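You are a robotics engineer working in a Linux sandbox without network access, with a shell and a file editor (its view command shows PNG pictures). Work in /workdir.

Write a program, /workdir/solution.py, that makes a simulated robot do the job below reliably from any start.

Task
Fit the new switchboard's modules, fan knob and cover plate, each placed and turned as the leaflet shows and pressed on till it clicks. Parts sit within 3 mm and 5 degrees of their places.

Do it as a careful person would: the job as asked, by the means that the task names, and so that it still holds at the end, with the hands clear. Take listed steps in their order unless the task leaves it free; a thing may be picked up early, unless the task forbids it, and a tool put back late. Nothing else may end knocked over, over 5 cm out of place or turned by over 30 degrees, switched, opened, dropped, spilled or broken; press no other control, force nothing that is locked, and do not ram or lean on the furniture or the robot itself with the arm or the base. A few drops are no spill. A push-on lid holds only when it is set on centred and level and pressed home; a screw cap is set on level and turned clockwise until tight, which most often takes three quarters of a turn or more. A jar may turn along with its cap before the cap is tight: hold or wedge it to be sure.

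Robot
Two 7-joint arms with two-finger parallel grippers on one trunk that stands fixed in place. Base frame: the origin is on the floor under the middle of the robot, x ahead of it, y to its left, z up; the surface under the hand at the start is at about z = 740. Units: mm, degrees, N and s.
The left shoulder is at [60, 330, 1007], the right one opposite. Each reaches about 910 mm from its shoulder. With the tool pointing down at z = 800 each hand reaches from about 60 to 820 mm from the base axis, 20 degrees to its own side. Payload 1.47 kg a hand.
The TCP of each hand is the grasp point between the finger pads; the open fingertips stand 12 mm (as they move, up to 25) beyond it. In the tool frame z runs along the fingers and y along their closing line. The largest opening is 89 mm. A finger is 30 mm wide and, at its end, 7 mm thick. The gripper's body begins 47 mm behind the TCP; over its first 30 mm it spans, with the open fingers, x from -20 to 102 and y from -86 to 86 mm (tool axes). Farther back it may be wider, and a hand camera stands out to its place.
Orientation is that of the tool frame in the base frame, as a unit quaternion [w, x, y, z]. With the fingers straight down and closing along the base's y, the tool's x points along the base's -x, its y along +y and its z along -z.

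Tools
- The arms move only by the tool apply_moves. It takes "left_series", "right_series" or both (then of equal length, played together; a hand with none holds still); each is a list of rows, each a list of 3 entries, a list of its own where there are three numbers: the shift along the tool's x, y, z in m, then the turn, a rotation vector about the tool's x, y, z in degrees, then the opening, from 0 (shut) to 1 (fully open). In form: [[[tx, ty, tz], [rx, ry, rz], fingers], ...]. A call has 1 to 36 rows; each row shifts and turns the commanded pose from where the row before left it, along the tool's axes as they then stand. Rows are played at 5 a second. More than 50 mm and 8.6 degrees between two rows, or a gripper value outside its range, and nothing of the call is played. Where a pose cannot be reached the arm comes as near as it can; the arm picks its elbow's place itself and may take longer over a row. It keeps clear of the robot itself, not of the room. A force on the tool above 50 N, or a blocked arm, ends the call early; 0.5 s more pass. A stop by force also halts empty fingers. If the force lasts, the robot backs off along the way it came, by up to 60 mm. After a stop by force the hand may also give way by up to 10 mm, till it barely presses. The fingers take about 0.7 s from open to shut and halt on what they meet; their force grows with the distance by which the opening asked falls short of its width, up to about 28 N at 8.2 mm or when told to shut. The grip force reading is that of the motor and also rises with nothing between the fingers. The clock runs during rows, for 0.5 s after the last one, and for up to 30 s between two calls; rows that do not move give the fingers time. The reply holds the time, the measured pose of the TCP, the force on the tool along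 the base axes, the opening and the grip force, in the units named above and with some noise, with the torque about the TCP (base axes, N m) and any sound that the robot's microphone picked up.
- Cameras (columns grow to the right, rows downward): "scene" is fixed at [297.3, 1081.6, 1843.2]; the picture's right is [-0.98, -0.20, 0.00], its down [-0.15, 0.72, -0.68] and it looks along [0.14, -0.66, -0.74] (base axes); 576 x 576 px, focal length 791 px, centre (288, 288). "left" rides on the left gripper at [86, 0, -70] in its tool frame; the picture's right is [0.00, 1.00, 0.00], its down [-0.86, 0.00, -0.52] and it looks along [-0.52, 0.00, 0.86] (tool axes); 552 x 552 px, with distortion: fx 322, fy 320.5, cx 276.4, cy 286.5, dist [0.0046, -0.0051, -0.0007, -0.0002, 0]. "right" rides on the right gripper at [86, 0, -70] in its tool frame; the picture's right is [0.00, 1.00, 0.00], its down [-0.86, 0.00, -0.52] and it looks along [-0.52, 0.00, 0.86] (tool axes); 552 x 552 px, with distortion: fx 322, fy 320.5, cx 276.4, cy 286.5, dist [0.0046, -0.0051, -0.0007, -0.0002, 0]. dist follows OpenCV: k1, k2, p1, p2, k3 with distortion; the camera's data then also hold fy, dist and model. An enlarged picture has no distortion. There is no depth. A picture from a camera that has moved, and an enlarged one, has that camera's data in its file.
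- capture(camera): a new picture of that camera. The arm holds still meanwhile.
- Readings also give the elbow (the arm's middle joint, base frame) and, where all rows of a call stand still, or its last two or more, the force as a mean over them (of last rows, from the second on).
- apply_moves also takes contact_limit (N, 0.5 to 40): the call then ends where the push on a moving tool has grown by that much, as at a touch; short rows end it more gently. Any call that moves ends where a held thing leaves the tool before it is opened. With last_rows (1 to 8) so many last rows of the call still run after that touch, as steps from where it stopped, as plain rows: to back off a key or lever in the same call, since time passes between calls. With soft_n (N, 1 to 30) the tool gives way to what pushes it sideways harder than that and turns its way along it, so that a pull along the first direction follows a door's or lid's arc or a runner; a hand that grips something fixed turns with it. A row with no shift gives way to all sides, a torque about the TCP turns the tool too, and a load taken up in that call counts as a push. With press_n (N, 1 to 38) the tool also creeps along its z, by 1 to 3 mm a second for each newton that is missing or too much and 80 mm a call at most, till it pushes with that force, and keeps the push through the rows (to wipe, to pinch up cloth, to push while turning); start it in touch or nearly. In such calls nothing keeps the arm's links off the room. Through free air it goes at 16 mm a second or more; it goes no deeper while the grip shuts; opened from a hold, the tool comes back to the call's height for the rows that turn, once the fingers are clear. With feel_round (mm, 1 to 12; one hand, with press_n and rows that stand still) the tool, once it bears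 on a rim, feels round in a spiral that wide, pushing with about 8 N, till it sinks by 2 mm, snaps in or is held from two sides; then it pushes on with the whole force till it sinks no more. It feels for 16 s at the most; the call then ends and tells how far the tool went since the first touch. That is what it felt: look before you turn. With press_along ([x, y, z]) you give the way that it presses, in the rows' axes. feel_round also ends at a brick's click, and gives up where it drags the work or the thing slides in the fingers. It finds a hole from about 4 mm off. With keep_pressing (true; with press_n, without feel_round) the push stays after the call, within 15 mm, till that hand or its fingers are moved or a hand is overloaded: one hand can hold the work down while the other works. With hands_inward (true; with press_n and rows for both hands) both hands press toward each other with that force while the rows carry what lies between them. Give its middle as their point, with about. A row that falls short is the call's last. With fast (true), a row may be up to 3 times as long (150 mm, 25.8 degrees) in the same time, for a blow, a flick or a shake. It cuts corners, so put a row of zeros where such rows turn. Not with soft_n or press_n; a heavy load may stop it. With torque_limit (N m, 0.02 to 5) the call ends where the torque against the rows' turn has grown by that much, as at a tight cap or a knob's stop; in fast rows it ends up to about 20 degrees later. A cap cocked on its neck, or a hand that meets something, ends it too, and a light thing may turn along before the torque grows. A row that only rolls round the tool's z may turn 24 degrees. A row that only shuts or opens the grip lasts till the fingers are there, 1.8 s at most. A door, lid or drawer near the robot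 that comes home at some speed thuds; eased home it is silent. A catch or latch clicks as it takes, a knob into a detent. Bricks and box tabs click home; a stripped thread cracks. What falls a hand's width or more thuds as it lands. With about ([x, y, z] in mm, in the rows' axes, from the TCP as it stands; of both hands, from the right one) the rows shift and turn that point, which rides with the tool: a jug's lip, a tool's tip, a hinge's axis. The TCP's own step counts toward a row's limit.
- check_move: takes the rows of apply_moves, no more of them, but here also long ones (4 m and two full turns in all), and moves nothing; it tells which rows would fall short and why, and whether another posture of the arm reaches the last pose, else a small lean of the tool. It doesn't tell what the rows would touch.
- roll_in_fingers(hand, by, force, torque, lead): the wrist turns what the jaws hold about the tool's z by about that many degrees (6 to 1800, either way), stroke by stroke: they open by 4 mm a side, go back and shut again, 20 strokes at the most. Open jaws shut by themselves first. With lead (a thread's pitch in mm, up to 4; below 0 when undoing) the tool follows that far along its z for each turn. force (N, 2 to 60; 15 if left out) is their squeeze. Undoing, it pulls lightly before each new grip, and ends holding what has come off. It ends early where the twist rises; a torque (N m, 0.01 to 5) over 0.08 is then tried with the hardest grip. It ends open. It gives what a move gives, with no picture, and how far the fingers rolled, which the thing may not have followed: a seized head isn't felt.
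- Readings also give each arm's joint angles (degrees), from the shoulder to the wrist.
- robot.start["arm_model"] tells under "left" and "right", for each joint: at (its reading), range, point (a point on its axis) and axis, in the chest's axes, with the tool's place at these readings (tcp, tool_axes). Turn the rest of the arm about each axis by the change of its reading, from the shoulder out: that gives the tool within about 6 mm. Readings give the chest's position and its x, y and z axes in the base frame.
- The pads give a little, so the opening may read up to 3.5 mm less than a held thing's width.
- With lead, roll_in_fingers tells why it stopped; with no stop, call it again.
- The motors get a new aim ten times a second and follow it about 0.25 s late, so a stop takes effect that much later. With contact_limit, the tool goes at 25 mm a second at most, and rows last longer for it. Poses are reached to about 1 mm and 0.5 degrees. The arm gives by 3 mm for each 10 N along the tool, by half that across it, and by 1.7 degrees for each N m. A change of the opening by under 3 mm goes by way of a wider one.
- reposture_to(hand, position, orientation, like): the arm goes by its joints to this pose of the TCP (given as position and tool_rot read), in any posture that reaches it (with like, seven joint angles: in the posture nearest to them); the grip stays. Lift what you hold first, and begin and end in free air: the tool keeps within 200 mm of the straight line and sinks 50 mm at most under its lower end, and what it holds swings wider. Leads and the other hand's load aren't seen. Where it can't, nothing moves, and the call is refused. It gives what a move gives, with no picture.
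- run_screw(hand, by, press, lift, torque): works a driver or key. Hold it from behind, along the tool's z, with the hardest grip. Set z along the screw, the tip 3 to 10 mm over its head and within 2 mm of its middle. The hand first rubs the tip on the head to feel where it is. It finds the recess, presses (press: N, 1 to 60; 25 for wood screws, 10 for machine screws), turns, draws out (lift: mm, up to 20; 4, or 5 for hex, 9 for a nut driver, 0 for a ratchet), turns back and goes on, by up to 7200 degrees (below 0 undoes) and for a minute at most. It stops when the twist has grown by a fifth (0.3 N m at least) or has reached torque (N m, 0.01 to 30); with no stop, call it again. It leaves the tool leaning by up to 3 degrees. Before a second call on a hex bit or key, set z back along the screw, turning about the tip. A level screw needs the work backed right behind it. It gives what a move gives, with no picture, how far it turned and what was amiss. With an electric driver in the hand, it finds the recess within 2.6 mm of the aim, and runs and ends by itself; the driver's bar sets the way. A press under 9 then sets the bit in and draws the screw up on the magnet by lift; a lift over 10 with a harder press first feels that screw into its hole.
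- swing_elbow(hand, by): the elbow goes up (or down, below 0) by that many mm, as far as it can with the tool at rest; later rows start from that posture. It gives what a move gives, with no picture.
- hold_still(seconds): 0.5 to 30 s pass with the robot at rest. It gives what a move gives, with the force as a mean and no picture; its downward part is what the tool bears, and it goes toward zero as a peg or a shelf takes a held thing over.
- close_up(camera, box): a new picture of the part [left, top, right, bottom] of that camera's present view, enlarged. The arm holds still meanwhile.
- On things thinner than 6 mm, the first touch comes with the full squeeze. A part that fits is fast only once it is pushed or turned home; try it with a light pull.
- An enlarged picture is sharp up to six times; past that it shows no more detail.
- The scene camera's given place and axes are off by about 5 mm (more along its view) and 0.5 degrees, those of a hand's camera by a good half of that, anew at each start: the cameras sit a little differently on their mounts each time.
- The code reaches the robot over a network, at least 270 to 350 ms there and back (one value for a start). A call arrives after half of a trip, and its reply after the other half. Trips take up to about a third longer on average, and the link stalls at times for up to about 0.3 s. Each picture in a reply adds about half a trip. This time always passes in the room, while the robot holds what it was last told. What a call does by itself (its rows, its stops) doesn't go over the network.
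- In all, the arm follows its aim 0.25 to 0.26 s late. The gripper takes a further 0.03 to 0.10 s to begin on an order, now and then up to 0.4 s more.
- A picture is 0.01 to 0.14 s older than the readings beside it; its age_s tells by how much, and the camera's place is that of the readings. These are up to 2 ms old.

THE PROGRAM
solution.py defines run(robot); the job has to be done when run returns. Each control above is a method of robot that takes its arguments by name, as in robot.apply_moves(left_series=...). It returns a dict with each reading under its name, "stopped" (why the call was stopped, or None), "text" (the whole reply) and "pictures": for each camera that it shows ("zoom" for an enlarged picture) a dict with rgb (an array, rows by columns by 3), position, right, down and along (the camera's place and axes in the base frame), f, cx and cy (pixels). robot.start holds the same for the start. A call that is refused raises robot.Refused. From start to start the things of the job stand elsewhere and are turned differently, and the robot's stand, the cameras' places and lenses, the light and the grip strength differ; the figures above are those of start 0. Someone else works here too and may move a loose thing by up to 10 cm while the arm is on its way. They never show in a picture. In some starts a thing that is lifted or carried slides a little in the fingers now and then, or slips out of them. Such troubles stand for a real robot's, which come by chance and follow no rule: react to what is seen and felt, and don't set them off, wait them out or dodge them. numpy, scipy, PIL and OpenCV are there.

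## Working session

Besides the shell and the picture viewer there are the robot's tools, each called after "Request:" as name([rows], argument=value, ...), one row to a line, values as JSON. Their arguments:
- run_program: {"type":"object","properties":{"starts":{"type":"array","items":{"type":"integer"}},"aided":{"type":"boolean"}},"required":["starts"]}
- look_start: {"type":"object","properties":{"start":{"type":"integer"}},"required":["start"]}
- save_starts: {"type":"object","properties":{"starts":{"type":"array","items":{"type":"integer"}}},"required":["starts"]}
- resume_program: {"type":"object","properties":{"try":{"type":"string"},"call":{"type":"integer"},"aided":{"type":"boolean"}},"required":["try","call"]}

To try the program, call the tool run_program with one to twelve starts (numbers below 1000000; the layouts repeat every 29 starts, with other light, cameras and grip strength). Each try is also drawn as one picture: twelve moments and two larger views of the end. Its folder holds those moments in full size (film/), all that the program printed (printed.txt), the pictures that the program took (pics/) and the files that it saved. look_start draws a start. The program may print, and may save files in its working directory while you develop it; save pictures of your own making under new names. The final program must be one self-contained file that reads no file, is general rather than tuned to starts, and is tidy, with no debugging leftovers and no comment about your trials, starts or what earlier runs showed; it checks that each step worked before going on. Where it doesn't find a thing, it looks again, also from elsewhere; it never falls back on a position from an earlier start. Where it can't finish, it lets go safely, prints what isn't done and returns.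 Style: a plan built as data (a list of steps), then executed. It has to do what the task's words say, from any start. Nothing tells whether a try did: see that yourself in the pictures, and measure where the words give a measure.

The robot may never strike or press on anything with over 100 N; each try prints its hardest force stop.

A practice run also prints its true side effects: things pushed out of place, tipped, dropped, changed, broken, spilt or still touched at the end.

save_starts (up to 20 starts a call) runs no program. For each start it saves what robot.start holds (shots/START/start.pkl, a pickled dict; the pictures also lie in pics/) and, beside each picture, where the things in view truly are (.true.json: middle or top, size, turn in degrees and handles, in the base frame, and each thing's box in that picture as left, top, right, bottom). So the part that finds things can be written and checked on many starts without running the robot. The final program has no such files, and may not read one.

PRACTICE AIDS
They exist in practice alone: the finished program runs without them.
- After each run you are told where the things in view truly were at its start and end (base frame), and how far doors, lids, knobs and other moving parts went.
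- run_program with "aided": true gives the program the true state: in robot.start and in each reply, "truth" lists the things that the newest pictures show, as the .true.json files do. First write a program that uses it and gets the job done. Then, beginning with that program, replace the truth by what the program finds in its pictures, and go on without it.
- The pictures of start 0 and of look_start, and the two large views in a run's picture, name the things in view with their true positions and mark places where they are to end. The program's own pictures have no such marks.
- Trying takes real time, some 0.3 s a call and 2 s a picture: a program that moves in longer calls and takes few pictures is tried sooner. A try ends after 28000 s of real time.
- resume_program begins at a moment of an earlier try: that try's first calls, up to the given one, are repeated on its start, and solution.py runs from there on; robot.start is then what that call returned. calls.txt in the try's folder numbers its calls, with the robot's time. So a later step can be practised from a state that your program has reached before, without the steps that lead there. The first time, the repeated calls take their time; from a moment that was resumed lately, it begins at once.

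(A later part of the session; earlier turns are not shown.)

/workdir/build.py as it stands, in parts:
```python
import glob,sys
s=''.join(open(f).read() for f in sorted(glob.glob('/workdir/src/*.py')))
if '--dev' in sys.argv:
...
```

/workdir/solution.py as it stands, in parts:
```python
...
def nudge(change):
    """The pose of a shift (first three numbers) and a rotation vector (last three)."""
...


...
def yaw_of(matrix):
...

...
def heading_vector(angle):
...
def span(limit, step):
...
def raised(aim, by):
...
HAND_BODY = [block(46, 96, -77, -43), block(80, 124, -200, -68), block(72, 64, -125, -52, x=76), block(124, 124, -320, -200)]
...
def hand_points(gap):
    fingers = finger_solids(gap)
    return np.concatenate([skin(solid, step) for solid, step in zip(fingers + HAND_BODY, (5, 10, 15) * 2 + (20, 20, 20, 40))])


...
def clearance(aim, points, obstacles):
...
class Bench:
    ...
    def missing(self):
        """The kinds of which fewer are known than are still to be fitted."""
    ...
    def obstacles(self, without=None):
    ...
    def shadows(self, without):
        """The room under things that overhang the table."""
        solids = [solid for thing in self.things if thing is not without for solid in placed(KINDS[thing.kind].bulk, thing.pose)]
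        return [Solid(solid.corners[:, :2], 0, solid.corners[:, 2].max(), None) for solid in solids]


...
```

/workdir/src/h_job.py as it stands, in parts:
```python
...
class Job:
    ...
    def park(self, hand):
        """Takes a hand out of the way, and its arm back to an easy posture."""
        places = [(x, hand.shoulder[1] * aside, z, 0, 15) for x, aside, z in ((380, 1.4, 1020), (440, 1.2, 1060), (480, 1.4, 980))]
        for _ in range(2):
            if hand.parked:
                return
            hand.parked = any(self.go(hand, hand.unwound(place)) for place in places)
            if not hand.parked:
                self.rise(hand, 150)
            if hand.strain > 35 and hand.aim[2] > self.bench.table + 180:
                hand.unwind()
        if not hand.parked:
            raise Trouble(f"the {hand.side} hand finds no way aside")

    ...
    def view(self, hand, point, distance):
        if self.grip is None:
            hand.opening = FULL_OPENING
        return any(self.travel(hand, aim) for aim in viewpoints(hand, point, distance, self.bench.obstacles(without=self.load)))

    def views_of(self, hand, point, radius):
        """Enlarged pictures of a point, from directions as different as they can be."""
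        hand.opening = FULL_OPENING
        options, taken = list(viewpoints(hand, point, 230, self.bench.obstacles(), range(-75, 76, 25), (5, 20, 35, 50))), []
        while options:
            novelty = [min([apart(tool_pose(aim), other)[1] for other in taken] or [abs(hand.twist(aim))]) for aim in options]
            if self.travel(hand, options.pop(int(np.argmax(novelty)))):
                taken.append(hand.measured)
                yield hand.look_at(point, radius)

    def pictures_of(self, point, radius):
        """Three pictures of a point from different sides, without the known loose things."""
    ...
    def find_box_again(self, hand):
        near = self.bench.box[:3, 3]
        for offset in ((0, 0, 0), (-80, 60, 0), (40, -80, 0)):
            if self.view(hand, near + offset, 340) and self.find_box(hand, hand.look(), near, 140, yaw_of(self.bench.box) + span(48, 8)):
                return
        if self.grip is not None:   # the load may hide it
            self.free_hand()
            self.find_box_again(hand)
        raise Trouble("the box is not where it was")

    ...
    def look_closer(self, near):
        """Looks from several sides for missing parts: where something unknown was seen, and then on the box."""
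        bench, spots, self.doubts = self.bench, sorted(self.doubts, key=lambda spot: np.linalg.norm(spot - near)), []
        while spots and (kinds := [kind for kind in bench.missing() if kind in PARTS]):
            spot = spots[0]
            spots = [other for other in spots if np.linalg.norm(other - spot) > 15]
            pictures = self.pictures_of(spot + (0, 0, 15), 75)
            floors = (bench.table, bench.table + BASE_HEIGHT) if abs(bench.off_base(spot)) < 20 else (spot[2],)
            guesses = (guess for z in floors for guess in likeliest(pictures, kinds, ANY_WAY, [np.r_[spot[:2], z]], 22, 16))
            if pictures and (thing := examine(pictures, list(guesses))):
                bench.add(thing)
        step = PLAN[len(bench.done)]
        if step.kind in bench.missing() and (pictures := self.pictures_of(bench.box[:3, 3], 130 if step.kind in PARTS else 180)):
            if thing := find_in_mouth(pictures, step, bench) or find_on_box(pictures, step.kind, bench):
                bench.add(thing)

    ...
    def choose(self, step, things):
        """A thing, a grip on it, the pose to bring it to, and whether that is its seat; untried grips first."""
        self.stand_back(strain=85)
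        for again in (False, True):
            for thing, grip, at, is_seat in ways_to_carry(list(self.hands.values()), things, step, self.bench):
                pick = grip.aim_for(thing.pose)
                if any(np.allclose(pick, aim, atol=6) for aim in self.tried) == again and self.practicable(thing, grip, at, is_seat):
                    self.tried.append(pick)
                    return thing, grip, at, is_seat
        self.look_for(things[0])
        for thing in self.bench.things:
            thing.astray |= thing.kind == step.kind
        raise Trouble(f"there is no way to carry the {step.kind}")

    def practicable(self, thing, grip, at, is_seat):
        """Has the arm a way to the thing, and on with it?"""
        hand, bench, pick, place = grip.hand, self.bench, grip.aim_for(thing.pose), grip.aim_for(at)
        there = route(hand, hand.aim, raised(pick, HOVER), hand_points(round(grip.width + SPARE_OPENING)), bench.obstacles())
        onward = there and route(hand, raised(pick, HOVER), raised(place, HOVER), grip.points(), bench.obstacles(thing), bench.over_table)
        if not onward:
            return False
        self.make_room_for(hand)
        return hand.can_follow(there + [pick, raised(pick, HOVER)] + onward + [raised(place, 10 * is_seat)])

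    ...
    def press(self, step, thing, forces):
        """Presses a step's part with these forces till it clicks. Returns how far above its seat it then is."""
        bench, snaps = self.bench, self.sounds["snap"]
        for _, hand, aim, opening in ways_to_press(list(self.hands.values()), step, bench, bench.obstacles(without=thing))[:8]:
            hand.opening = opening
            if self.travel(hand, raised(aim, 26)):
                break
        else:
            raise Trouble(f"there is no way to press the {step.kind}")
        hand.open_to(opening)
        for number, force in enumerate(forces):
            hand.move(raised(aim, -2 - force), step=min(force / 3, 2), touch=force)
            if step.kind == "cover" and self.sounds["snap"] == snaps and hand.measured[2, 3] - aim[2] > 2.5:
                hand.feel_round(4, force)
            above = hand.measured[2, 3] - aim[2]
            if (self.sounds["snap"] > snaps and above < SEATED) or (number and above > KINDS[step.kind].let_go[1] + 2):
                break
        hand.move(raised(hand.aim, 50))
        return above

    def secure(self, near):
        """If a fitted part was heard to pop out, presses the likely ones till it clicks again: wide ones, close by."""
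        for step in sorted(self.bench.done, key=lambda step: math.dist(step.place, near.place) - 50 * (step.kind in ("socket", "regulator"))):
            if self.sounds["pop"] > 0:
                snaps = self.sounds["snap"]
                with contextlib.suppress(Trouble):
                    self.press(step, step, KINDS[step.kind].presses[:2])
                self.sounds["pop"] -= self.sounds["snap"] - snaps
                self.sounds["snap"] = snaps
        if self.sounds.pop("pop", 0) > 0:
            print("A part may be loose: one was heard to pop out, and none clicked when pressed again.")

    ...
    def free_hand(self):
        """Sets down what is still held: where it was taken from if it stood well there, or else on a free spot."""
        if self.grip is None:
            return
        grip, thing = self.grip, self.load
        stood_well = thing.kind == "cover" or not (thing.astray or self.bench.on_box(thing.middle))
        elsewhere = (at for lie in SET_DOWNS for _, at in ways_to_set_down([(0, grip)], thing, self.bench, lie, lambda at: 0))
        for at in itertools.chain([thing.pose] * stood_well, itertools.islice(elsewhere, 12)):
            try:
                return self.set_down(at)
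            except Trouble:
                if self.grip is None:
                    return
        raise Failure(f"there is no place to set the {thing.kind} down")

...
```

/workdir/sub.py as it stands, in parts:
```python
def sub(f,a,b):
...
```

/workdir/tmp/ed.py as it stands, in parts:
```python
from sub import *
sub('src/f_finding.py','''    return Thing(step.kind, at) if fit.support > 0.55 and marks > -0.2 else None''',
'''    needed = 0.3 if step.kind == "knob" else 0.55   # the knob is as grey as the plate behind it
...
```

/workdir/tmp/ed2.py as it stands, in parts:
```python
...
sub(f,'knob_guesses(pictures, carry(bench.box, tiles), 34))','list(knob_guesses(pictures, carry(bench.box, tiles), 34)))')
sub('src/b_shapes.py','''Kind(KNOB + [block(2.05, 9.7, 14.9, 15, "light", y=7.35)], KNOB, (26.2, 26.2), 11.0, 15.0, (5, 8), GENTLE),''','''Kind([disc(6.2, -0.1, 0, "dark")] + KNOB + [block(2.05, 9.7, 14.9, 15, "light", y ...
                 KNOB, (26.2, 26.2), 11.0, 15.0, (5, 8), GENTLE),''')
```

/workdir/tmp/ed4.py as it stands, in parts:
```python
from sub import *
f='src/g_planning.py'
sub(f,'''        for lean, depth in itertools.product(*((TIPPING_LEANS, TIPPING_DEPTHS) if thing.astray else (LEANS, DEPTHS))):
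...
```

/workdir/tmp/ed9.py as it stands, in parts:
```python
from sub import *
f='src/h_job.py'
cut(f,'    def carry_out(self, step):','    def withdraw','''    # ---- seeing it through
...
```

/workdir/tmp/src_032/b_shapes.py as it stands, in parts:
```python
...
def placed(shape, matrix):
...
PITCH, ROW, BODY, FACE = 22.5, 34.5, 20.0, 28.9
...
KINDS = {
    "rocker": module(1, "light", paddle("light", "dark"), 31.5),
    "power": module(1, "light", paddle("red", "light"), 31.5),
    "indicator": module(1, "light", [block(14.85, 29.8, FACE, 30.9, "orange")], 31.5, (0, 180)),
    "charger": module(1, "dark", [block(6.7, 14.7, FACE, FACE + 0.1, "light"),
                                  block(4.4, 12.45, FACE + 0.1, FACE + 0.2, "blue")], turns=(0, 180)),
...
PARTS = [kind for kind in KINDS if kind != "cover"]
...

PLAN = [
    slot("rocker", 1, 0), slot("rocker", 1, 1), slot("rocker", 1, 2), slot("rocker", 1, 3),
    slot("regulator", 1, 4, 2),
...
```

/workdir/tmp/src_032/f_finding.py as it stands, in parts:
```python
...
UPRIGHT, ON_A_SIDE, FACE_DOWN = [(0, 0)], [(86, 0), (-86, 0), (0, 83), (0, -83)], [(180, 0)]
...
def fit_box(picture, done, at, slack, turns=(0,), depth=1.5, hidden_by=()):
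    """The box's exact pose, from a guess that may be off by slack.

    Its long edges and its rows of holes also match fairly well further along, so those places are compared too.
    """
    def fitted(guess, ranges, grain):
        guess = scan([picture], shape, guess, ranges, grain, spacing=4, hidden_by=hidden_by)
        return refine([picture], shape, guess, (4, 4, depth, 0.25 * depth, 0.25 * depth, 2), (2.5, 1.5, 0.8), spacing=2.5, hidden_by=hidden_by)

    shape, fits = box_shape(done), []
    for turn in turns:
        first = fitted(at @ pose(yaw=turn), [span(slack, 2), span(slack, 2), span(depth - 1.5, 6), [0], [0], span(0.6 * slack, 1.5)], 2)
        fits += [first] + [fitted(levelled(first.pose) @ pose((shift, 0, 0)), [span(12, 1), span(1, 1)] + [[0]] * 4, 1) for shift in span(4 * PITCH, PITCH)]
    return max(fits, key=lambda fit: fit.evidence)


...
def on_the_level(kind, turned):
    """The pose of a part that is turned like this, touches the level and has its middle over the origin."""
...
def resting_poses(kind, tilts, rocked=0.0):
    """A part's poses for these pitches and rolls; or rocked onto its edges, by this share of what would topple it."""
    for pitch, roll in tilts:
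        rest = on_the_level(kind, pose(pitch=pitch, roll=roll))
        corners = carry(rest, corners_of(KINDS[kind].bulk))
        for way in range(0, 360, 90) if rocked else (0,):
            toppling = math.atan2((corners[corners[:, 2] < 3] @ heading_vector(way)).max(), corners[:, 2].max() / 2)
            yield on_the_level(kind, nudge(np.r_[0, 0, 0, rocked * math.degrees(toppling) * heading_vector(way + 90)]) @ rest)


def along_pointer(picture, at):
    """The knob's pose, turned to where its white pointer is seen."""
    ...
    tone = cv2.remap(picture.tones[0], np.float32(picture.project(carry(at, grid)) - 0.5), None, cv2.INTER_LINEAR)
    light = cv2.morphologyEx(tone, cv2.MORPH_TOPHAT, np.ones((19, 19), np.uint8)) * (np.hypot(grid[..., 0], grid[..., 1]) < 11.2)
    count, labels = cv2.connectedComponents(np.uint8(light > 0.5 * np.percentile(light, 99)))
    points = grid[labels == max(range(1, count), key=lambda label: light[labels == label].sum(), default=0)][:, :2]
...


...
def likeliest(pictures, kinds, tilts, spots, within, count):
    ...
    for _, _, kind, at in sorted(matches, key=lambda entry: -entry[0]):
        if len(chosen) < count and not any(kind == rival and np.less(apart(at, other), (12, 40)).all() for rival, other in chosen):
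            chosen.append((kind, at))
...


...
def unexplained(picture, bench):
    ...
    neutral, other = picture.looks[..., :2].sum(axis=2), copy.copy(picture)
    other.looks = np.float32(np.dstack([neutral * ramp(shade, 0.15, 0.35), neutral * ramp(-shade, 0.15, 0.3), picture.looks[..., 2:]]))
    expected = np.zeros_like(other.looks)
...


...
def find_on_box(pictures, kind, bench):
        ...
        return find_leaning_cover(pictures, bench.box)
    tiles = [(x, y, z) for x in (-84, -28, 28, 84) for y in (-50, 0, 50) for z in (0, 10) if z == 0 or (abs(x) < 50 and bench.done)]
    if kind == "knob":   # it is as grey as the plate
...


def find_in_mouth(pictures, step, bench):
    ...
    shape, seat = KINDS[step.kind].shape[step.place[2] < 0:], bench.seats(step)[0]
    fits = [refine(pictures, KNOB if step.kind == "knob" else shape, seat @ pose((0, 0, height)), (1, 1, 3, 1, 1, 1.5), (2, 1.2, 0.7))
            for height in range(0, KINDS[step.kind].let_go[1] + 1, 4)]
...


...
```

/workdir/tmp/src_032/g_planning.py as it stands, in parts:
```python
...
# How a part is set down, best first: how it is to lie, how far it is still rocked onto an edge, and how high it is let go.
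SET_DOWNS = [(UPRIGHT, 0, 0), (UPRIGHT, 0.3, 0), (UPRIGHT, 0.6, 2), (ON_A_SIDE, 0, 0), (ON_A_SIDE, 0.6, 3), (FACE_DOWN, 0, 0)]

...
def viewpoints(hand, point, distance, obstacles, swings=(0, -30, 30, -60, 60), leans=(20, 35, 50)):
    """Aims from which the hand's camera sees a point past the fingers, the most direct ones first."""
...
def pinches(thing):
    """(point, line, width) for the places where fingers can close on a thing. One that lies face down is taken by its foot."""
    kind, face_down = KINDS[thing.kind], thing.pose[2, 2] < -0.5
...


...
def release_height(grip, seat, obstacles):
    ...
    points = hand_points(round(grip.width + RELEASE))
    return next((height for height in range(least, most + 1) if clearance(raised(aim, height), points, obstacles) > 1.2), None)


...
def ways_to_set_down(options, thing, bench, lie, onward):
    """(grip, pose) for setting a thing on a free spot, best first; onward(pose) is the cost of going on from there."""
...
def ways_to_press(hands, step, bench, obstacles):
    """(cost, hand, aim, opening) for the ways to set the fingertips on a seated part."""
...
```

```bash
cd /workdir && cp solution.py tmp/before_wrap.py && cat > tmp/wrap.py <<'E'
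import glob,ast
# (text that starts the new line, within the one long line that holds it)
B=[("for solid, step in zip(fingers + HAND_BODY",),("for solid in placed(KINDS[thing.kind].bulk, thing.pose)]",),
("(2.5, 1.5, 0.8), spacing=2.5",),("[span(slack, 2), span(slack, 2)",),("for shift in span(4 * PITCH",),
("for z in (0, 10) if z == 0",),("(1, 1, 3, 1, 1, 1.5), (2",),("(ON_A_SIDE, 0, 0), (ON_A_SIDE, 0.6",),
("if clearance(raised(aim, height), points",),("for x, aside, z in",),("for aim in viewpoints(hand, point, distance",),
("for aim in options]",),("for rival, other in chosen",),("picture.looks[..., 2:]]))",),("bench.obstacles(thing), bench.over_table)",),
("for _, at in ways_to_set_down([(0",)]
for f in sorted(glob.glob('src/*.py')):
    out=[]
    for l in open(f).read().split('\n'):
        hit=[b[0] for b in B if b[0] in l] if len(l)>125 else []
        if hit:
            i=l.rindex(hit[0]); st=[]
            for k,c in enumerate(l[:i]):
                if c in '([': st.append(k)
                elif c in ')]': st.pop()
            out+=[l[:i].rstrip(),' '*(st[-1]+1)+l[i:]]
        else: out.append(l)
    open(f,'w').write('\n'.join(out))
E
python3 tmp/wrap.py; python3 build.py; python3 -c "
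import ast; print(ast.dump(ast.parse(open('solution.py').read()))==ast.dump(ast.parse(open('tmp/before_wrap.py').read())))"
cat > tmp/ed10.py <<'E'
from sub import *
f='src/f_finding.py'
sub(f,'''            yield on_the_level(kind, nudge(np.r_[0, 0, 0, rocked * math.degrees(toppling) * heading_vector(way + 90)]) @ rest)
''','''            turn = rocked * math.degrees(toppling) * heading_vector(way + 90)
            yield on_the_level(kind, nudge(np.r_[0, 0, 0, turn]) @ rest)
''')
sub(f,'''    light = cv2.morphologyEx(tone, cv2.MORPH_TOPHAT, np.ones((19, 19), np.uint8)) * (np.hypot(grid[..., 0], grid[..., 1]) < 11.2)
''','''    on_knob = np.hypot(grid[..., 0], grid[..., 1]) < 11.2
    light = cv2.morphologyEx(tone, cv2.MORPH_TOPHAT, np.ones((19, 19), np.uint8)) * on_knob
''')
f='src/g_planning.py'
sub(f,'"""(point, line, width) for the places where fingers can close on a thing. One that lies face down is taken by its foot."""','"""(point, line, width) for each place where fingers can close on a thing; if it lies face down, its foot."""')
f='src/h_job.py'
sub(f,'''        near = self.bench.box[:3, 3]
        for offset''','''        near, yaws = self.bench.box[:3, 3], yaw_of(self.bench.box) + span(48, 8)
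        for offset''')
sub(f,'near, 140, yaw_of(self.bench.box) + span(48, 8)):','near, 140, yaws):')
sub(f,'''        if step.kind in bench.missing() and (pictures := self.pictures_of(bench.box[:3, 3], 130 if step.kind in PARTS else 180)):
''','''        radius = 130 if step.kind in PARTS else 180
        if step.kind in bench.missing() and (pictures := self.pictures_of(bench.box[:3, 3], radius)):
''')
sub(f,'''                if any(np.allclose(pick, aim, atol=6) for aim in self.tried) == again and self.practicable(thing, grip, at, is_seat):
''','''                tried = any(np.allclose(pick, aim, atol=6) for aim in self.tried)
                if tried == again and self.practicable(thing, grip, at, is_seat):
''')
sub(f,'''        for _, hand, aim, opening in ways_to_press(list(self.hands.values()), step, bench, bench.obstacles(without=thing))[:8]:
''','''        ways = ways_to_press(list(self.hands.values()), step, bench, bench.obstacles(without=thing))
        for _, hand, aim, opening in ways[:8]:
''')
sub(f,'''        for step in sorted(self.bench.done, key=lambda step: math.dist(step.place, near.place) - 50 * (step.kind in ("socket", "regulator"))):
''','''        wide = ("socket", "regulator")
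        for step in sorted(self.bench.done, key=lambda step: math.dist(step.place, near.place) - 50 * (step.kind in wide)):
''')
sub('src/b_shapes.py','PLAN = [\n','# The leaflet\'s steps, one to a line.\nPLAN = [\n')
E
./py tmp/ed10.py; python3 build.py; awk 'length>125{print FILENAME": "FNR": "length}' solution.py; grep -n "open(\|pickle\|truth\|print(" solution.py; grep -n "#" solution.py | grep -i "trial\|start \|run \|tries\|seen in"; sed -n '/def secure/,$p' solution.py
```

```text
1841 lines
True
1848 lines
1764:            print("A part may be loose: one was heard to pop out, and none clicked when pressed again.")
1817:                print(f"Trying again: {trouble}.")
1845:        print(f"Stopped: {trouble}.")
1848:    print("Not fitted: " + ", ".join(left) + "." if left else "All parts are fitted.")
    def secure(self, near):
        """If a fitted part was heard to pop out, presses the likely ones till it clicks again: wide ones, close by."""
        wide = ("socket", "regulator")
        for step in sorted(self.bench.done, key=lambda step: math.dist(step.place, near.place) - 50 * (step.kind in wide)):
            if self.sounds["pop"] > 0:
                snaps = self.sounds["snap"]
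                with contextlib.suppress(Trouble):
                    self.press(step, step, KINDS[step.kind].presses[:2])
                self.sounds["pop"] -= self.sounds["snap"] - snaps
                self.sounds["snap"] = snaps
        if self.sounds.pop("pop", 0) > 0:
            print("A part may be loose: one was heard to pop out, and none clicked when pressed again.")

    def press_home(self, step, thing):
        if step.kind == "knob" and not self.sounds["snap"]:
            self.point_knob(step, thing)
        self.secure(step)
        if self.press(step, thing, KINDS[step.kind].presses) > SEATED or not self.sounds["snap"]:
            self.look_for(thing)
            raise Trouble(f"the {step.kind} did not click home")
        self.bench.things.remove(thing)
        self.bench.done.append(step)
        self.secure(step)
        del self.sounds["snap"]

    def free_hand(self):
        """Sets down what is still held: where it was taken from if it stood well there, or else on a free spot."""
        if self.grip is None:
            return
        grip, thing = self.grip, self.load
        stood_well = thing.kind == "cover" or not (thing.astray or self.bench.on_box(thing.middle))
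        elsewhere = (at for lie in SET_DOWNS
                     for _, at in ways_to_set_down([(0, grip)], thing, self.bench, lie, lambda at: 0))
        for at in itertools.chain([thing.pose] * stood_well, itertools.islice(elsewhere, 12)):
            try:
                return self.set_down(at)
            except Trouble:
                if self.grip is None:
                    return
        raise Failure(f"there is no place to set the {thing.kind} down")

    # ---- seeing it through

    def advance(self, step):
        """Does the next thing that a step needs, as things now lie. True once its part has clicked home."""
        things = self.things_for(step)
        if thing := self.bench.in_mouth(step):
            self.press_home(step, thing)
            return True
        thing, grip, at, is_seat = self.choose(step, things)
        if self.take(thing, grip):
            if is_seat:
                self.set_into(step, at)
            else:
                self.set_down(at)
        return False

    def keep_trying(self, attempt, times, complaint):
        """Repeats an attempt till it returns True, and clears the hands after each trouble."""
        for _ in range(times):
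            try:
                if attempt():
                    return
            except (Trouble, self.robot.Refused) as trouble:
                print(f"Trying again: {trouble}.")
                self.free_hand()
                self.stand_back()
        raise Failure(complaint)

    def prepare(self):
        self.keep_trying(self.get_ready, 3, "the box could not be made out")

    def carry_out(self, step):
        self.tried = []
        self.keep_trying(lambda: self.advance(step), ATTEMPTS, f"the {step.kind} could not be fitted")

    def withdraw(self):
        """Lowers what is still held till it stands, lets go, and takes the hands out of the way."""
        if self.grip is not None:
            hand = self.grip.hand
            hand.move(raised(hand.aim, self.bench.table - hand.aim[2]), step=5, touch=3)
            self.release(hand.measured @ self.grip.held)
        self.stand_back()


def run(robot):
    job = Job(robot)
    try:
        job.prepare()
        for step in PLAN:
            job.carry_out(step)
    except (Trouble, Failure, robot.Refused) as trouble:
        print(f"Stopped: {trouble}.")
    job.withdraw()
    left = [step.kind for step in PLAN if step not in job.bench.done]
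    print("Not fitted: " + ", ".join(left) + "." if left else "All parts are fitted.")
```

```bash
cd /workdir && cp solution.py tmp/final_v1.py && md5sum solution.py; ls runs/032_start381 | grep -v pkl; cat tmp/end.py
```

```text
abb56037374e96c4e00326811144d5cb  solution.py
calls.txt
film.png
printed.txt
solution.py
"""End state of runs from the last truth in the pictures + log summary."""
import re,glob,sys
for f in sorted((g for p in sys.argv[1:] for g in glob.glob('runs/%s_*/printed.txt'%p))):
    L=open(f).read()
    ev=[l for l in L.splitlines() if re.search('Trying again|Stopped|Error|popped|DROP|examine|in mouth.*None|heard: .*pop$|FEEL|BOXSHIFT|LOOK FOR|fitted',l)]
    print(f[5:-12],'relays',L.count('RELAY'),re.findall('real.*',L)); 
    for l in ev[:14]: print('    ',re.sub(' +',' ',l)[:130])
```

Request:
run_program(starts=[5800,5801,5802,5803,5804,5805,5806,5807,5808,5809])

```text
start 5800: the program ran to its end; ended at 613 s after 327 calls; force stops 0; side effects: none; picture: runs/033_start5800/film.png
truly, at the start (base frame, mm): grid box middle [586.0, 72.0, 767.0], turned -91.0 degrees; rocker module middle [470.0, -213.0, 760.0], turned 107.0 degrees; rocker module middle [395.0, -403.0, 756.0], turned 128.0 degrees; rocker module middle [544.0, -173.0, 760.0], turned -155.0 degrees; rocker module middle [747.0, -398.0, 756.0], turned -40.0 degrees; regulator module middle [624.0, -177.0, 764.0], turned -26.0 degrees; indicator module middle [372.0, -194.0, 756.0], turned 30.0 degrees; socket module middle [608.0, -284.0, 759.0], turned 9.0 degrees; power module middle [729.0, -311.0, 756.0], turned 142.0 degrees; charger module middle [433.0, 59.0, 755.0], turned -126.0 degrees; blank module middle [523.0, -339.0, 759.0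], turned 149.0 degrees; fan knob middle [720.0, -84.0, 747.0], turned 173.0 degrees; cover plate middle [519.0, 429.0, 756.0], turned -162.0 degrees; cover tray middle [541.0, 376.0, 746.0], turned -84.0 degrees; module tray middle [565.0, -240.0, 745.0], turned -90.0 degrees
truly, at the end (base frame, mm): grid box middle [586.0, 72.0, 767.0], turned -91.0 degrees; rocker module middle [622.0, 128.0, 790.0], turned -91.0 degrees; rocker module middle [622.0, 83.0, 790.0], turned -91.0 degrees; rocker module middle [622.0, 105.0, 790.0], turned -91.0 degrees; rocker module middle [621.0, 60.0, 790.0], turned -91.0 degrees; regulator module middle [620.0, 26.0, 794.0], turned -91.0 degrees; indicator module middle [553.0, 129.0, 790.0], turned 89.0 degrees; socket module middle [552.0, 95.0, 789.0], turned -91.0 degrees; power module middle [552.0, 61.0, 790.0], turned -91.0 degrees; charger module middle [552.0, 39.0, 789.0], turned -91.0 degrees; blank module middle [551.0, 16.0, 789.0], turned -91.0 degrees; fan knob middle [620.0, 26.0, 811.0], turned -91.0 degrees; cover plate middle [586.0, 72.0, 798.0], turned 89.0 degrees; cover tray middle [541.0, 376.0, 746.0], turned -84.0 degrees; module tray middle [565.0, -240.0, 745.0], turned -90.0 degrees
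All parts are fitted.

start 5801: the program ran to its end; ended at 796 s after 397 calls; force stops 0; side effects: none; picture: runs/033_start5801/film.png
truly, at the start (base frame, mm): grid box middle [696.0, 124.0, 767.0], turned -91.0 degrees; rocker module middle [856.0, -196.0, 756.0], turned -111.0 degrees; rocker module middle [772.0, -122.0, 760.0], turned 98.0 degrees; rocker module middle [676.0, -408.0, 756.0], turned -113.0 degrees; rocker module middle [534.0, 124.0, 756.0], turned 86.0 degrees; regulator module middle [820.0, -389.0, 760.0], turned 107.0 degrees; indicator module middle [593.0, -165.0, 760.0], turned 81.0 degrees; socket module middle [743.0, -240.0, 759.0], turned -120.0 degrees; power module middle [683.0, -109.0, 760.0], turned 179.0 degrees; charger module middle [498.0, -160.0, 755.0], turned 1.0 degrees; blank module middle [495.0, 12.0, 755.0], turned -76.0 degrees; fan knob middle [473.0, -71.0, 747.0], turned 121.0 degrees; cover plate middle [611.0, 429.0, 756.0], turned 33.0 degrees; module tray middle [665.0, -190.0, 745.0], turned -90.0 degrees
truly, at the end (base frame, mm): grid box middle [696.0, 124.0, 767.0], turned -91.0 degrees; rocker module middle [731.0, 135.0, 790.0], turned -90.0 degrees; rocker module middle [731.0, 157.0, 790.0], turned -91.0 degrees; rocker module middle [731.0, 112.0, 790.0], turned -91.0 degrees; rocker module middle [731.0, 180.0, 790.0], turned -91.0 degrees; regulator module middle [730.0, 79.0, 794.0], turned -91.0 degrees; indicator module middle [662.0, 181.0, 790.0], turned 89.0 degrees; socket module middle [662.0, 147.0, 789.0], turned -91.0 degrees; power module middle [661.0, 113.0, 790.0], turned -91.0 degrees; charger module middle [661.0, 91.0, 789.0], turned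 -91.0 degrees; blank module middle [661.0, 68.0, 789.0], turned -90.0 degrees; fan knob middle [730.0, 79.0, 811.0], turned -92.0 degrees; cover plate middle [696.0, 124.0, 798.0], turned -91.0 degrees; cover tray middle [651.0, 449.0, 746.0], turned -82.0 degrees
All parts are fitted.

start 5802: the program ran to its end; ended at 831 s after 446 calls; force stops 0; side effects: none; picture: runs/033_start5802/film.png
truly, at the start (base frame, mm): grid box middle [683.0, 54.0, 767.0], turned -89.0 degrees; rocker module middle [771.0, -259.0, 760.0], turned -155.0 degrees; rocker module middle [629.0, -428.0, 756.0], turned -176.0 degrees; rocker module middle [566.0, -197.0, 760.0], turned 33.0 degrees; rocker module middle [698.0, -141.0, 760.0], turned -19.0 degrees; regulator module middle [841.0, -260.0, 760.0], turned 133.0 degrees; indicator module middle [600.0, -338.0, 760.0], turned 65.0 degrees; socket module middle [723.0, -428.0, 755.0], turned -108.0 degrees; power module middle [527.0, -44.0, 756.0], turned 81.0 degrees; charger module middle [822.0, -197.0, 755.0], turned 91.0 degrees; blank module middle [484.0, -238.0, 755.0], turned 67.0 degrees; fan knob middle [480.0, -111.0, 747.0], turned -93.0 degrees; cover plate middle [626.0, 370.0, 756.0], turned -168.0 degrees
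truly, at the end (base frame, mm): grid box middle [683.0, 54.0, 767.0], turned -89.0 degrees; rocker module middle [717.0, 88.0, 790.0], turned -89.0 degrees; rocker module middle [718.0, 66.0, 790.0], turned -89.0 degrees; rocker module middle [718.0, 43.0, 790.0], turned -89.0 degrees; rocker module middle [717.0, 111.0, 790.0], turned -88.0 degrees; regulator module middle [719.0, 10.0, 794.0], turned -89.0 degrees; indicator module middle [648.0, 109.0, 790.0], turned 91.0 degrees; socket module middle [648.0, 76.0, 789.0], turned -89.0 degrees; power module middle [650.0, 42.0, 790.0], turned -88.0 degrees; charger module middle [650.0, 19.0, 789.0], turned -89.0 degrees; blank module middle [651.0, -3.0, 789.0], turned 92.0 degrees; fan knob middle [719.0, 10.0, 811.0], turned -88.0 degrees; cover plate middle [683.0, 54.0, 798.0], turned 91.0 degrees; cover tray middle [686.0, 392.0, 746.0], turned -89.0 degrees
Trying again: the socket slipped from the fingers.
Trying again: the socket cannot be brought to its place.
Trying again: the socket slipped from the fingers.
All parts are fitted.

start 5803: the program ran to its end; ended at 651 s after 347 calls; force stops 0; side effects: none; picture: runs/033_start5803/film.png
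truly, at the start (base frame, mm): grid box middle [615.0, 76.0, 767.0], turned -92.0 degrees; rocker module middle [507.0, -231.0, 760.0], turned -86.0 degrees; rocker module middle [701.0, -293.0, 760.0], turned 10.0 degrees; rocker module middle [768.0, -104.0, 756.0], turned -5.0 degrees; rocker module middle [514.0, -126.0, 760.0], turned -98.0 degrees; regulator module middle [635.0, -265.0, 764.0], turned 109.0 degrees; indicator module middle [665.0, -148.0, 760.0], turned -129.0 degrees; socket module middle [792.0, -299.0, 755.0], turned -7.0 degrees; power module middle [434.0, -93.0, 756.0], turned 46.0 degrees; charger module middle [442.0, -230.0, 755.0], turned 9.0 degrees; blank module middle [491.0, -424.0, 755.0], turned 89.0 degrees; fan knob middle [603.0, -431.0, 747.0], turned -80.0 degrees; cover plate middle [564.0, 419.0, 756.0], turned 64.0 degrees; module tray middle [615.0, -240.0, 745.0], turned -90.0 degrees
truly, at the end (base frame, mm): grid box middle [615.0, 76.0, 767.0], turned -92.0 degrees; rocker module middle [651.0, 109.0, 790.0], turned -92.0 degrees; rocker module middle [650.0, 87.0, 790.0], turned -92.0 degrees; rocker module middle [650.0, 64.0, 790.0], turned -92.0 degrees; rocker module middle [652.0, 132.0, 791.0], turned -92.0 degrees; regulator module middle [648.0, 30.0, 794.0], turned -92.0 degrees; indicator module middle [583.0, 134.0, 790.0], turned -92.0 degrees; socket module middle [582.0, 100.0, 789.0], turned -92.0 degrees; power module middle [581.0, 66.0, 791.0], turned -92.0 degrees; charger module middle [580.0, 44.0, 789.0], turned 88.0 degrees; blank module middle [579.0, 21.0, 789.0], turned -92.0 degrees; fan knob middle [648.0, 30.0, 811.0], turned -92.0 degrees; cover plate middle [615.0, 76.0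, 798.0], turned -92.0 degrees; cover tray middle [591.0, 395.0, 746.0], turned -87.0 degrees; module tray middle [615.0, -240.0, 745.0], turned -90.0 degrees
All parts are fitted.

start 5804: the program ran to its end; ended at 844 s after 414 calls; force stops 0; side effects: none; picture: runs/033_start5804/film.png
truly, at the start (base frame, mm): grid box middle [733.0, 103.0, 767.0], turned -175.0 degrees; rocker module middle [726.0, -69.0, 756.0], turned -12.0 degrees; rocker module middle [889.0, -282.0, 756.0], turned 126.0 degrees; rocker module middle [607.0, -152.0, 760.0], turned 25.0 degrees; rocker module middle [775.0, -253.0, 760.0], turned -178.0 degrees; regulator module middle [757.0, -328.0, 764.0], turned -83.0 degrees; indicator module middle [772.0, -424.0, 756.0], turned 55.0 degrees; socket module middle [682.0, -468.0, 755.0], turned -75.0 degrees; power module middle [741.0, -155.0, 760.0], turned -78.0 degrees; charger module middle [531.0, -198.0, 755.0], turned 169.0 degrees; blank module middle [565.0, -439.0, 755.0], turned -85.0 degrees; fan knob middle [538.0, -297.0, 747.0], turned 17.0 degrees; cover plate middle [675.0, 444.0, 756.0], turned 93.0 degrees
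truly, at the end (base frame, mm): grid box middle [734.0, 103.0, 767.0], turned -175.0 degrees; rocker module middle [748.0, 69.0, 790.0], turned -175.0 degrees; rocker module middle [725.0, 67.0, 790.0], turned -175.0 degrees; rocker module middle [770.0, 71.0, 790.0], turned -175.0 degrees; rocker module middle [792.0, 73.0, 791.0], turned -175.0 degrees; regulator module middle [691.0, 65.0, 794.0], turned -176.0 degrees; indicator module middle [787.0, 141.0, 790.0], turned -176.0 degrees; socket module middle [753.0, 139.0, 789.0], turned -175.0 degrees; power module middle [720.0, 136.0, 790.0], turned -175.0 degrees; charger module middle [697.0, 134.0, 789.0], turned -175.0 degrees; blank module middle [675.0, 133.0, 789.0], turned 5.0 degrees; fan knob middle [691.0, 65.0, 811.0], turned -174.0 degrees; cover plate middle [734.0, 103.0, 798.0], turned -175.0 degrees; cover tray middle [694.0, 384.0, 746.0], turned -109.0 degrees
All parts are fitted.

start 5805: the program ran to its end; ended at 1348 s after 801 calls; force stops 0; side effects: none; picture: runs/033_start5805/film.png
truly, at the start (base frame, mm): grid box middle [631.0, 125.0, 767.0], turned -91.0 degrees; rocker module middle [532.0, -214.0, 760.0], turned -47.0 degrees; rocker module middle [574.0, -127.0, 760.0], turned 29.0 degrees; rocker module middle [565.0, -382.0, 756.0], turned -87.0 degrees; rocker module middle [668.0, -139.0, 760.0], turned -72.0 degrees; regulator module middle [790.0, -189.0, 760.0], turned 60.0 degrees; indicator module middle [436.0, -265.0, 756.0], turned -14.0 degrees; socket module middle [675.0, -384.0, 755.0], turned 150.0 degrees; power module middle [468.0, 106.0, 756.0], turned -19.0 degrees; charger module middle [437.0, -199.0, 755.0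], turned -117.0 degrees; blank module middle [472.0, -47.0, 755.0], turned 125.0 degrees; fan knob middle [453.0, -374.0, 747.0], turned -100.0 degrees; cover plate middle [626.0, 494.0, 756.0], turned -66.0 degrees; module tray middle [615.0, -190.0, 745.0], turned -90.0 degrees
truly, at the end (base frame, mm): grid box middle [631.0, 125.0, 767.0], turned -91.0 degrees; rocker module middle [666.0, 158.0, 790.0], turned -91.0 degrees; rocker module middle [667.0, 180.0, 790.0], turned -91.0 degrees; rocker module middle [666.0, 113.0, 790.0], turned -91.0 degrees; rocker module middle [666.0, 135.0, 790.0], turned -91.0 degrees; regulator module middle [665.0, 79.0, 794.0], turned -91.0 degrees; indicator module middle [598.0, 181.0, 790.0], turned 89.0 degrees; socket module middle [597.0, 148.0, 789.0], turned -91.0 degrees; power module middle [597.0, 114.0, 790.0], turned -91.0 degrees; charger module middle [596.0, 91.0, 789.0], turned -91.0 degrees; blank module middle [596.0, 69.0, 789.0], turned 89.0 degrees; fan knob middle [665.0, 79.0, 811.0], turned -91.0 degrees; cover plate middle [631.0, 125.0, 798.0], turned -91.0 degrees; cover tray middle [623.0, 449.0, 746.0], turned -83.0 degrees
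Trying again: the rocker does not go into its place.
Trying again: the rocker does not go into its place.
Trying again: the regulator does not go into its place.
Trying again: the indicator does not go into its place.
Trying again: the charger does not go into its place.
Trying again: the fingers missed the knob.
All parts are fitted.

start 5806: the program ran to its end; ended at 671 s after 366 calls; force stops 0; side effects: none; picture: runs/033_start5806/film.png
truly, at the start (base frame, mm): grid box middle [606.0, 111.0, 767.0], turned -4.0 degrees; rocker module middle [488.0, -77.0, 756.0], turned 153.0 degrees; rocker module middle [605.0, -412.0, 756.0], turned -116.0 degrees; rocker module middle [716.0, -239.0, 760.0], turned -6.0 degrees; rocker module middle [528.0, -456.0, 756.0], turned -80.0 degrees; regulator module middle [638.0, -338.0, 764.0], turned 91.0 degrees; indicator module middle [606.0, -205.0, 760.0], turned -122.0 degrees; socket module middle [807.0, -215.0, 755.0], turned -158.0 degrees; power module middle [767.0, -62.0, 756.0], turned -175.0 degrees; charger module middle [669.0, -421.0, 755.0], turned -170.0 degrees; blank module middle [440.0, -300.0, 755.0], turned -99.0 degrees; fan knob middle [455.0, -241.0, 747.0], turned -166.0 degrees; cover plate middle [558.0, 390.0, 756.0], turned 148.0 degrees; module tray middle [615.0, -240.0, 745.0], turned -90.0 degrees; cover tray middle [606.0, 392.0, 746.0], turned -105.0 degrees
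truly, at the end (base frame, mm): grid box middle [606.0, 111.0, 767.0], turned -4.0 degrees; rocker module middle [597.0, 146.0, 790.0], turned -4.0 degrees; rocker module middle [620.0, 145.0, 790.0], turned -4.0 degrees; rocker module middle [552.0, 150.0, 790.0], turned -4.0 degrees; rocker module middle [575.0, 148.0, 790.0], turned -4.0 degrees; regulator module middle [653.0, 143.0, 794.0], turned -4.0 degrees; indicator module middle [548.0, 81.0, 790.0], turned 176.0 degrees; socket module middle [581.0, 78.0, 789.0], turned -4.0 degrees; power module middle [615.0, 77.0, 790.0], turned -4.0 degrees; charger module middle [637.0, 75.0, 789.0], turned 176.0 degrees; blank module middle [660.0, 73.0, 789.0], turned 176.0 degrees; fan knob middle [653.0, 143.0, 811.0], turned -4.0 degrees; cover plate middle [606.0, 111.0, 798.0], turned 176.0 degrees; cover tray middle [606.0, 392.0, 746.0], turned -105.0 degrees; module tray middle [615.0, -240.0, 745.0], turned -90.0 degrees
All parts are fitted.

start 5807: the program ran to its end; ended at 685 s after 351 calls; force stops 0; side effects: none; picture: runs/033_start5807/film.png
truly, at the start (base frame, mm): grid box middle [679.0, 80.0, 767.0], turned -177.0 degrees; rocker module middle [541.0, -200.0, 756.0], turned 82.0 degrees; rocker module middle [792.0, -453.0, 756.0], turned 156.0 degrees; rocker module middle [691.0, -464.0, 756.0], turned -112.0 degrees; rocker module middle [715.0, -75.0, 756.0], turned -153.0 degrees; regulator module middle [705.0, -149.0, 764.0], turned 24.0 degrees; indicator module middle [700.0, -333.0, 760.0], turned 0.0 degrees; socket module middle [819.0, -339.0, 759.0], turned 17.0 degrees; power module middle [616.0, -214.0, 760.0], turned 34.0 degrees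; charger module middle [542.0, -128.0, 755.0], turned -34.0 degrees; blank module middle [795.0, -253.0, 759.0], turned 150.0 degrees; fan knob middle [579.0, -409.0, 747.0], turned 128.0 degrees; cover plate middle [697.0, 413.0, 756.0], turned 46.0 degrees; cover tray middle [686.0, 373.0, 746.0], turned -115.0 degrees; module tray middle [715.0, -240.0, 745.0], turned -90.0 degrees
truly, at the end (base frame, mm): grid box middle [679.0, 80.0, 767.0], turned -177.0 degrees; rocker module middle [737.0, 48.0, 790.0], turned -177.0 degrees; rocker module middle [692.0, 46.0, 790.0], turned -177.0 degrees; rocker module middle [715.0, 47.0, 790.0], turned -177.0 degrees; rocker module middle [670.0, 45.0, 790.0], turned -177.0 degrees; regulator module middle [636.0, 43.0, 794.0], turned -177.0 degrees; indicator module middle [733.0, 117.0, 790.0], turned 3.0 degrees; socket module middle [700.0, 116.0, 789.0], turned -177.0 degrees; power module middle [666.0, 114.0, 790.0], turned -177.0 degrees; charger module middle [644.0, 112.0, 789.0], turned 3.0 degrees; blank module middle [621.0, 112.0, 789.0], turned -177.0 degrees; fan knob middle [636.0, 43.0, 811.0], turned -177.0 degrees; cover plate middle [679.0, 80.0, 798.0], turned 3.0 degrees; cover tray middle [686.0, 373.0, 746.0], turned -115.0 degrees
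All parts are fitted.

start 5808: the program ran to its end; ended at 702 s after 368 calls; force stops 0; side effects: none; picture: runs/033_start5808/film.png
truly, at the start (base frame, mm): grid box middle [630.0, 115.0, 767.0], turned -90.0 degrees; rocker module middle [725.0, -78.0, 760.0], turned -80.0 degrees; rocker module middle [521.0, -289.0, 760.0], turned -73.0 degrees; rocker module middle [443.0, -42.0, 756.0], turned 47.0 degrees; rocker module middle [679.0, -412.0, 756.0], turned -57.0 degrees; regulator module middle [709.0, -146.0, 764.0], turned 96.0 degrees; indicator module middle [557.0, -413.0, 756.0], turned 157.0 degrees; socket module middle [528.0, -165.0, 759.0], turned 75.0 degrees; power module middle [778.0, -271.0, 756.0], turned 8.0 degrees; charger module middle [486.0, 47.0, 755.0], turned 36.0 degrees; blank module middle [435.0, -162.0, 755.0], turned -165.0 degrees; fan knob middle [485.0, 162.0, 747.0], turned -152.0 degrees; cover plate middle [527.0, 427.0, 755.0], turned 170.0 degrees; module tray middle [615.0, -190.0, 745.0], turned -90.0 degrees
truly, at the end (base frame, mm): grid box middle [630.0, 115.0, 767.0], turned -90.0 degrees; rocker module middle [665.0, 127.0, 790.0], turned -90.0 degrees; rocker module middle [665.0, 149.0, 790.0], turned -90.0 degrees; rocker module middle [665.0, 172.0, 790.0], turned -90.0 degrees; rocker module middle [665.0, 104.0, 790.0], turned -90.0 degrees; regulator module middle [665.0, 70.0, 794.0], turned -90.0 degrees; indicator module middle [596.0, 172.0, 790.0], turned -90.0 degrees; socket module middle [596.0, 138.0, 789.0], turned -90.0 degrees; power module middle [596.0, 104.0, 790.0], turned -90.0 degrees; charger module middle [596.0, 82.0, 789.0], turned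 90.0 degrees; blank module middle [596.0, 59.0, 789.0], turned -90.0 degrees; fan knob middle [665.0, 70.0, 811.0], turned -90.0 degrees; cover plate middle [630.0, 115.0, 798.0], turned 90.0 degrees; cover tray middle [607.0, 484.0, 746.0], turned -73.0 degrees
All parts are fitted.

start 5809: the program ran to its end; ended at 645 s after 361 calls; force stops 0; side effects: none; picture: runs/033_start5809/film.png
truly, at the start (base frame, mm): grid box middle [615.0, -42.0, 767.0], turned -91.0 degrees; rocker module middle [539.0, -422.0, 760.0], turned 120.0 degrees; rocker module middle [622.0, -313.0, 760.0], turned 50.0 degrees; rocker module middle [651.0, -556.0, 756.0], turned 30.0 degrees; rocker module middle [745.0, -528.0, 756.0], turned -174.0 degrees; regulator module middle [812.0, -325.0, 760.0], turned -73.0 degrees; indicator module middle [548.0, -507.0, 756.0], turned -143.0 degrees; socket module middle [543.0, -304.0, 759.0], turned -71.0 degrees; power module middle [445.0, -213.0, 756.0], turned -61.0 degrees; charger module middle [437.0, -110.0, 755.0], turned -46.0 degrees; blank module middle [705.0, -395.0, 759.0], turned -174.0 degrees; fan knob middle [430.0, -313.0, 747.0], turned 154.0 degrees; cover plate middle [544.0, 313.0, 756.0], turned -4.0 degrees; cover tray middle [618.0, 278.0, 746.0], turned -98.0 degrees; module tray middle [615.0, -340.0, 745.0], turned -90.0 degrees
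truly, at the end (base frame, mm): grid box middle [615.0, -41.0, 767.0], turned -91.0 degrees; rocker module middle [650.0, 14.0, 790.0], turned -91.0 degrees; rocker module middle [650.0, -8.0, 790.0], turned -91.0 degrees; rocker module middle [649.0, -31.0, 790.0], turned -90.0 degrees; rocker module middle [649.0, -53.0, 790.0], turned -91.0 degrees; regulator module middle [649.0, -87.0, 794.0], turned -91.0 degrees; indicator module middle [581.0, 15.0, 790.0], turned -91.0 degrees; socket module middle [581.0, -19.0, 789.0], turned -91.0 degrees; power module middle [580.0, -52.0, 790.0], turned -91.0 degrees; charger module middle [580.0, -75.0, 789.0], turned 89.0 degrees; blank module middle [580.0, -97.0, 789.0], turned -91.0 degrees; fan knob middle [649.0, -87.0, 811.0], turned -92.0 degrees; cover plate middle [615.0, -41.0, 798.0], turned -91.0 degrees; module tray middle [615.0, -340.0, 745.0], turned -90.0 degrees; cover tray middle [618.0, 278.0, 746.0], turned -98.0 degrees
All parts are fitted.
```

```bash
cd /workdir && md5sum solution.py tmp/final_v1.py && wc -l solution.py && ls runs | tail -12
```

```text
abb56037374e96c4e00326811144d5cb  solution.py
abb56037374e96c4e00326811144d5cb  tmp/final_v1.py
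1848 solution.py
032_start392
032_start396
033_start5800
033_start5801
033_start5802
033_start5803
033_start5804
033_start5805
033_start5806
033_start5807
033_start5808
033_start5809
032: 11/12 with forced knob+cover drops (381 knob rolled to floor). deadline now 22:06
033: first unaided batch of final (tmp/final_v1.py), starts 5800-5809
```

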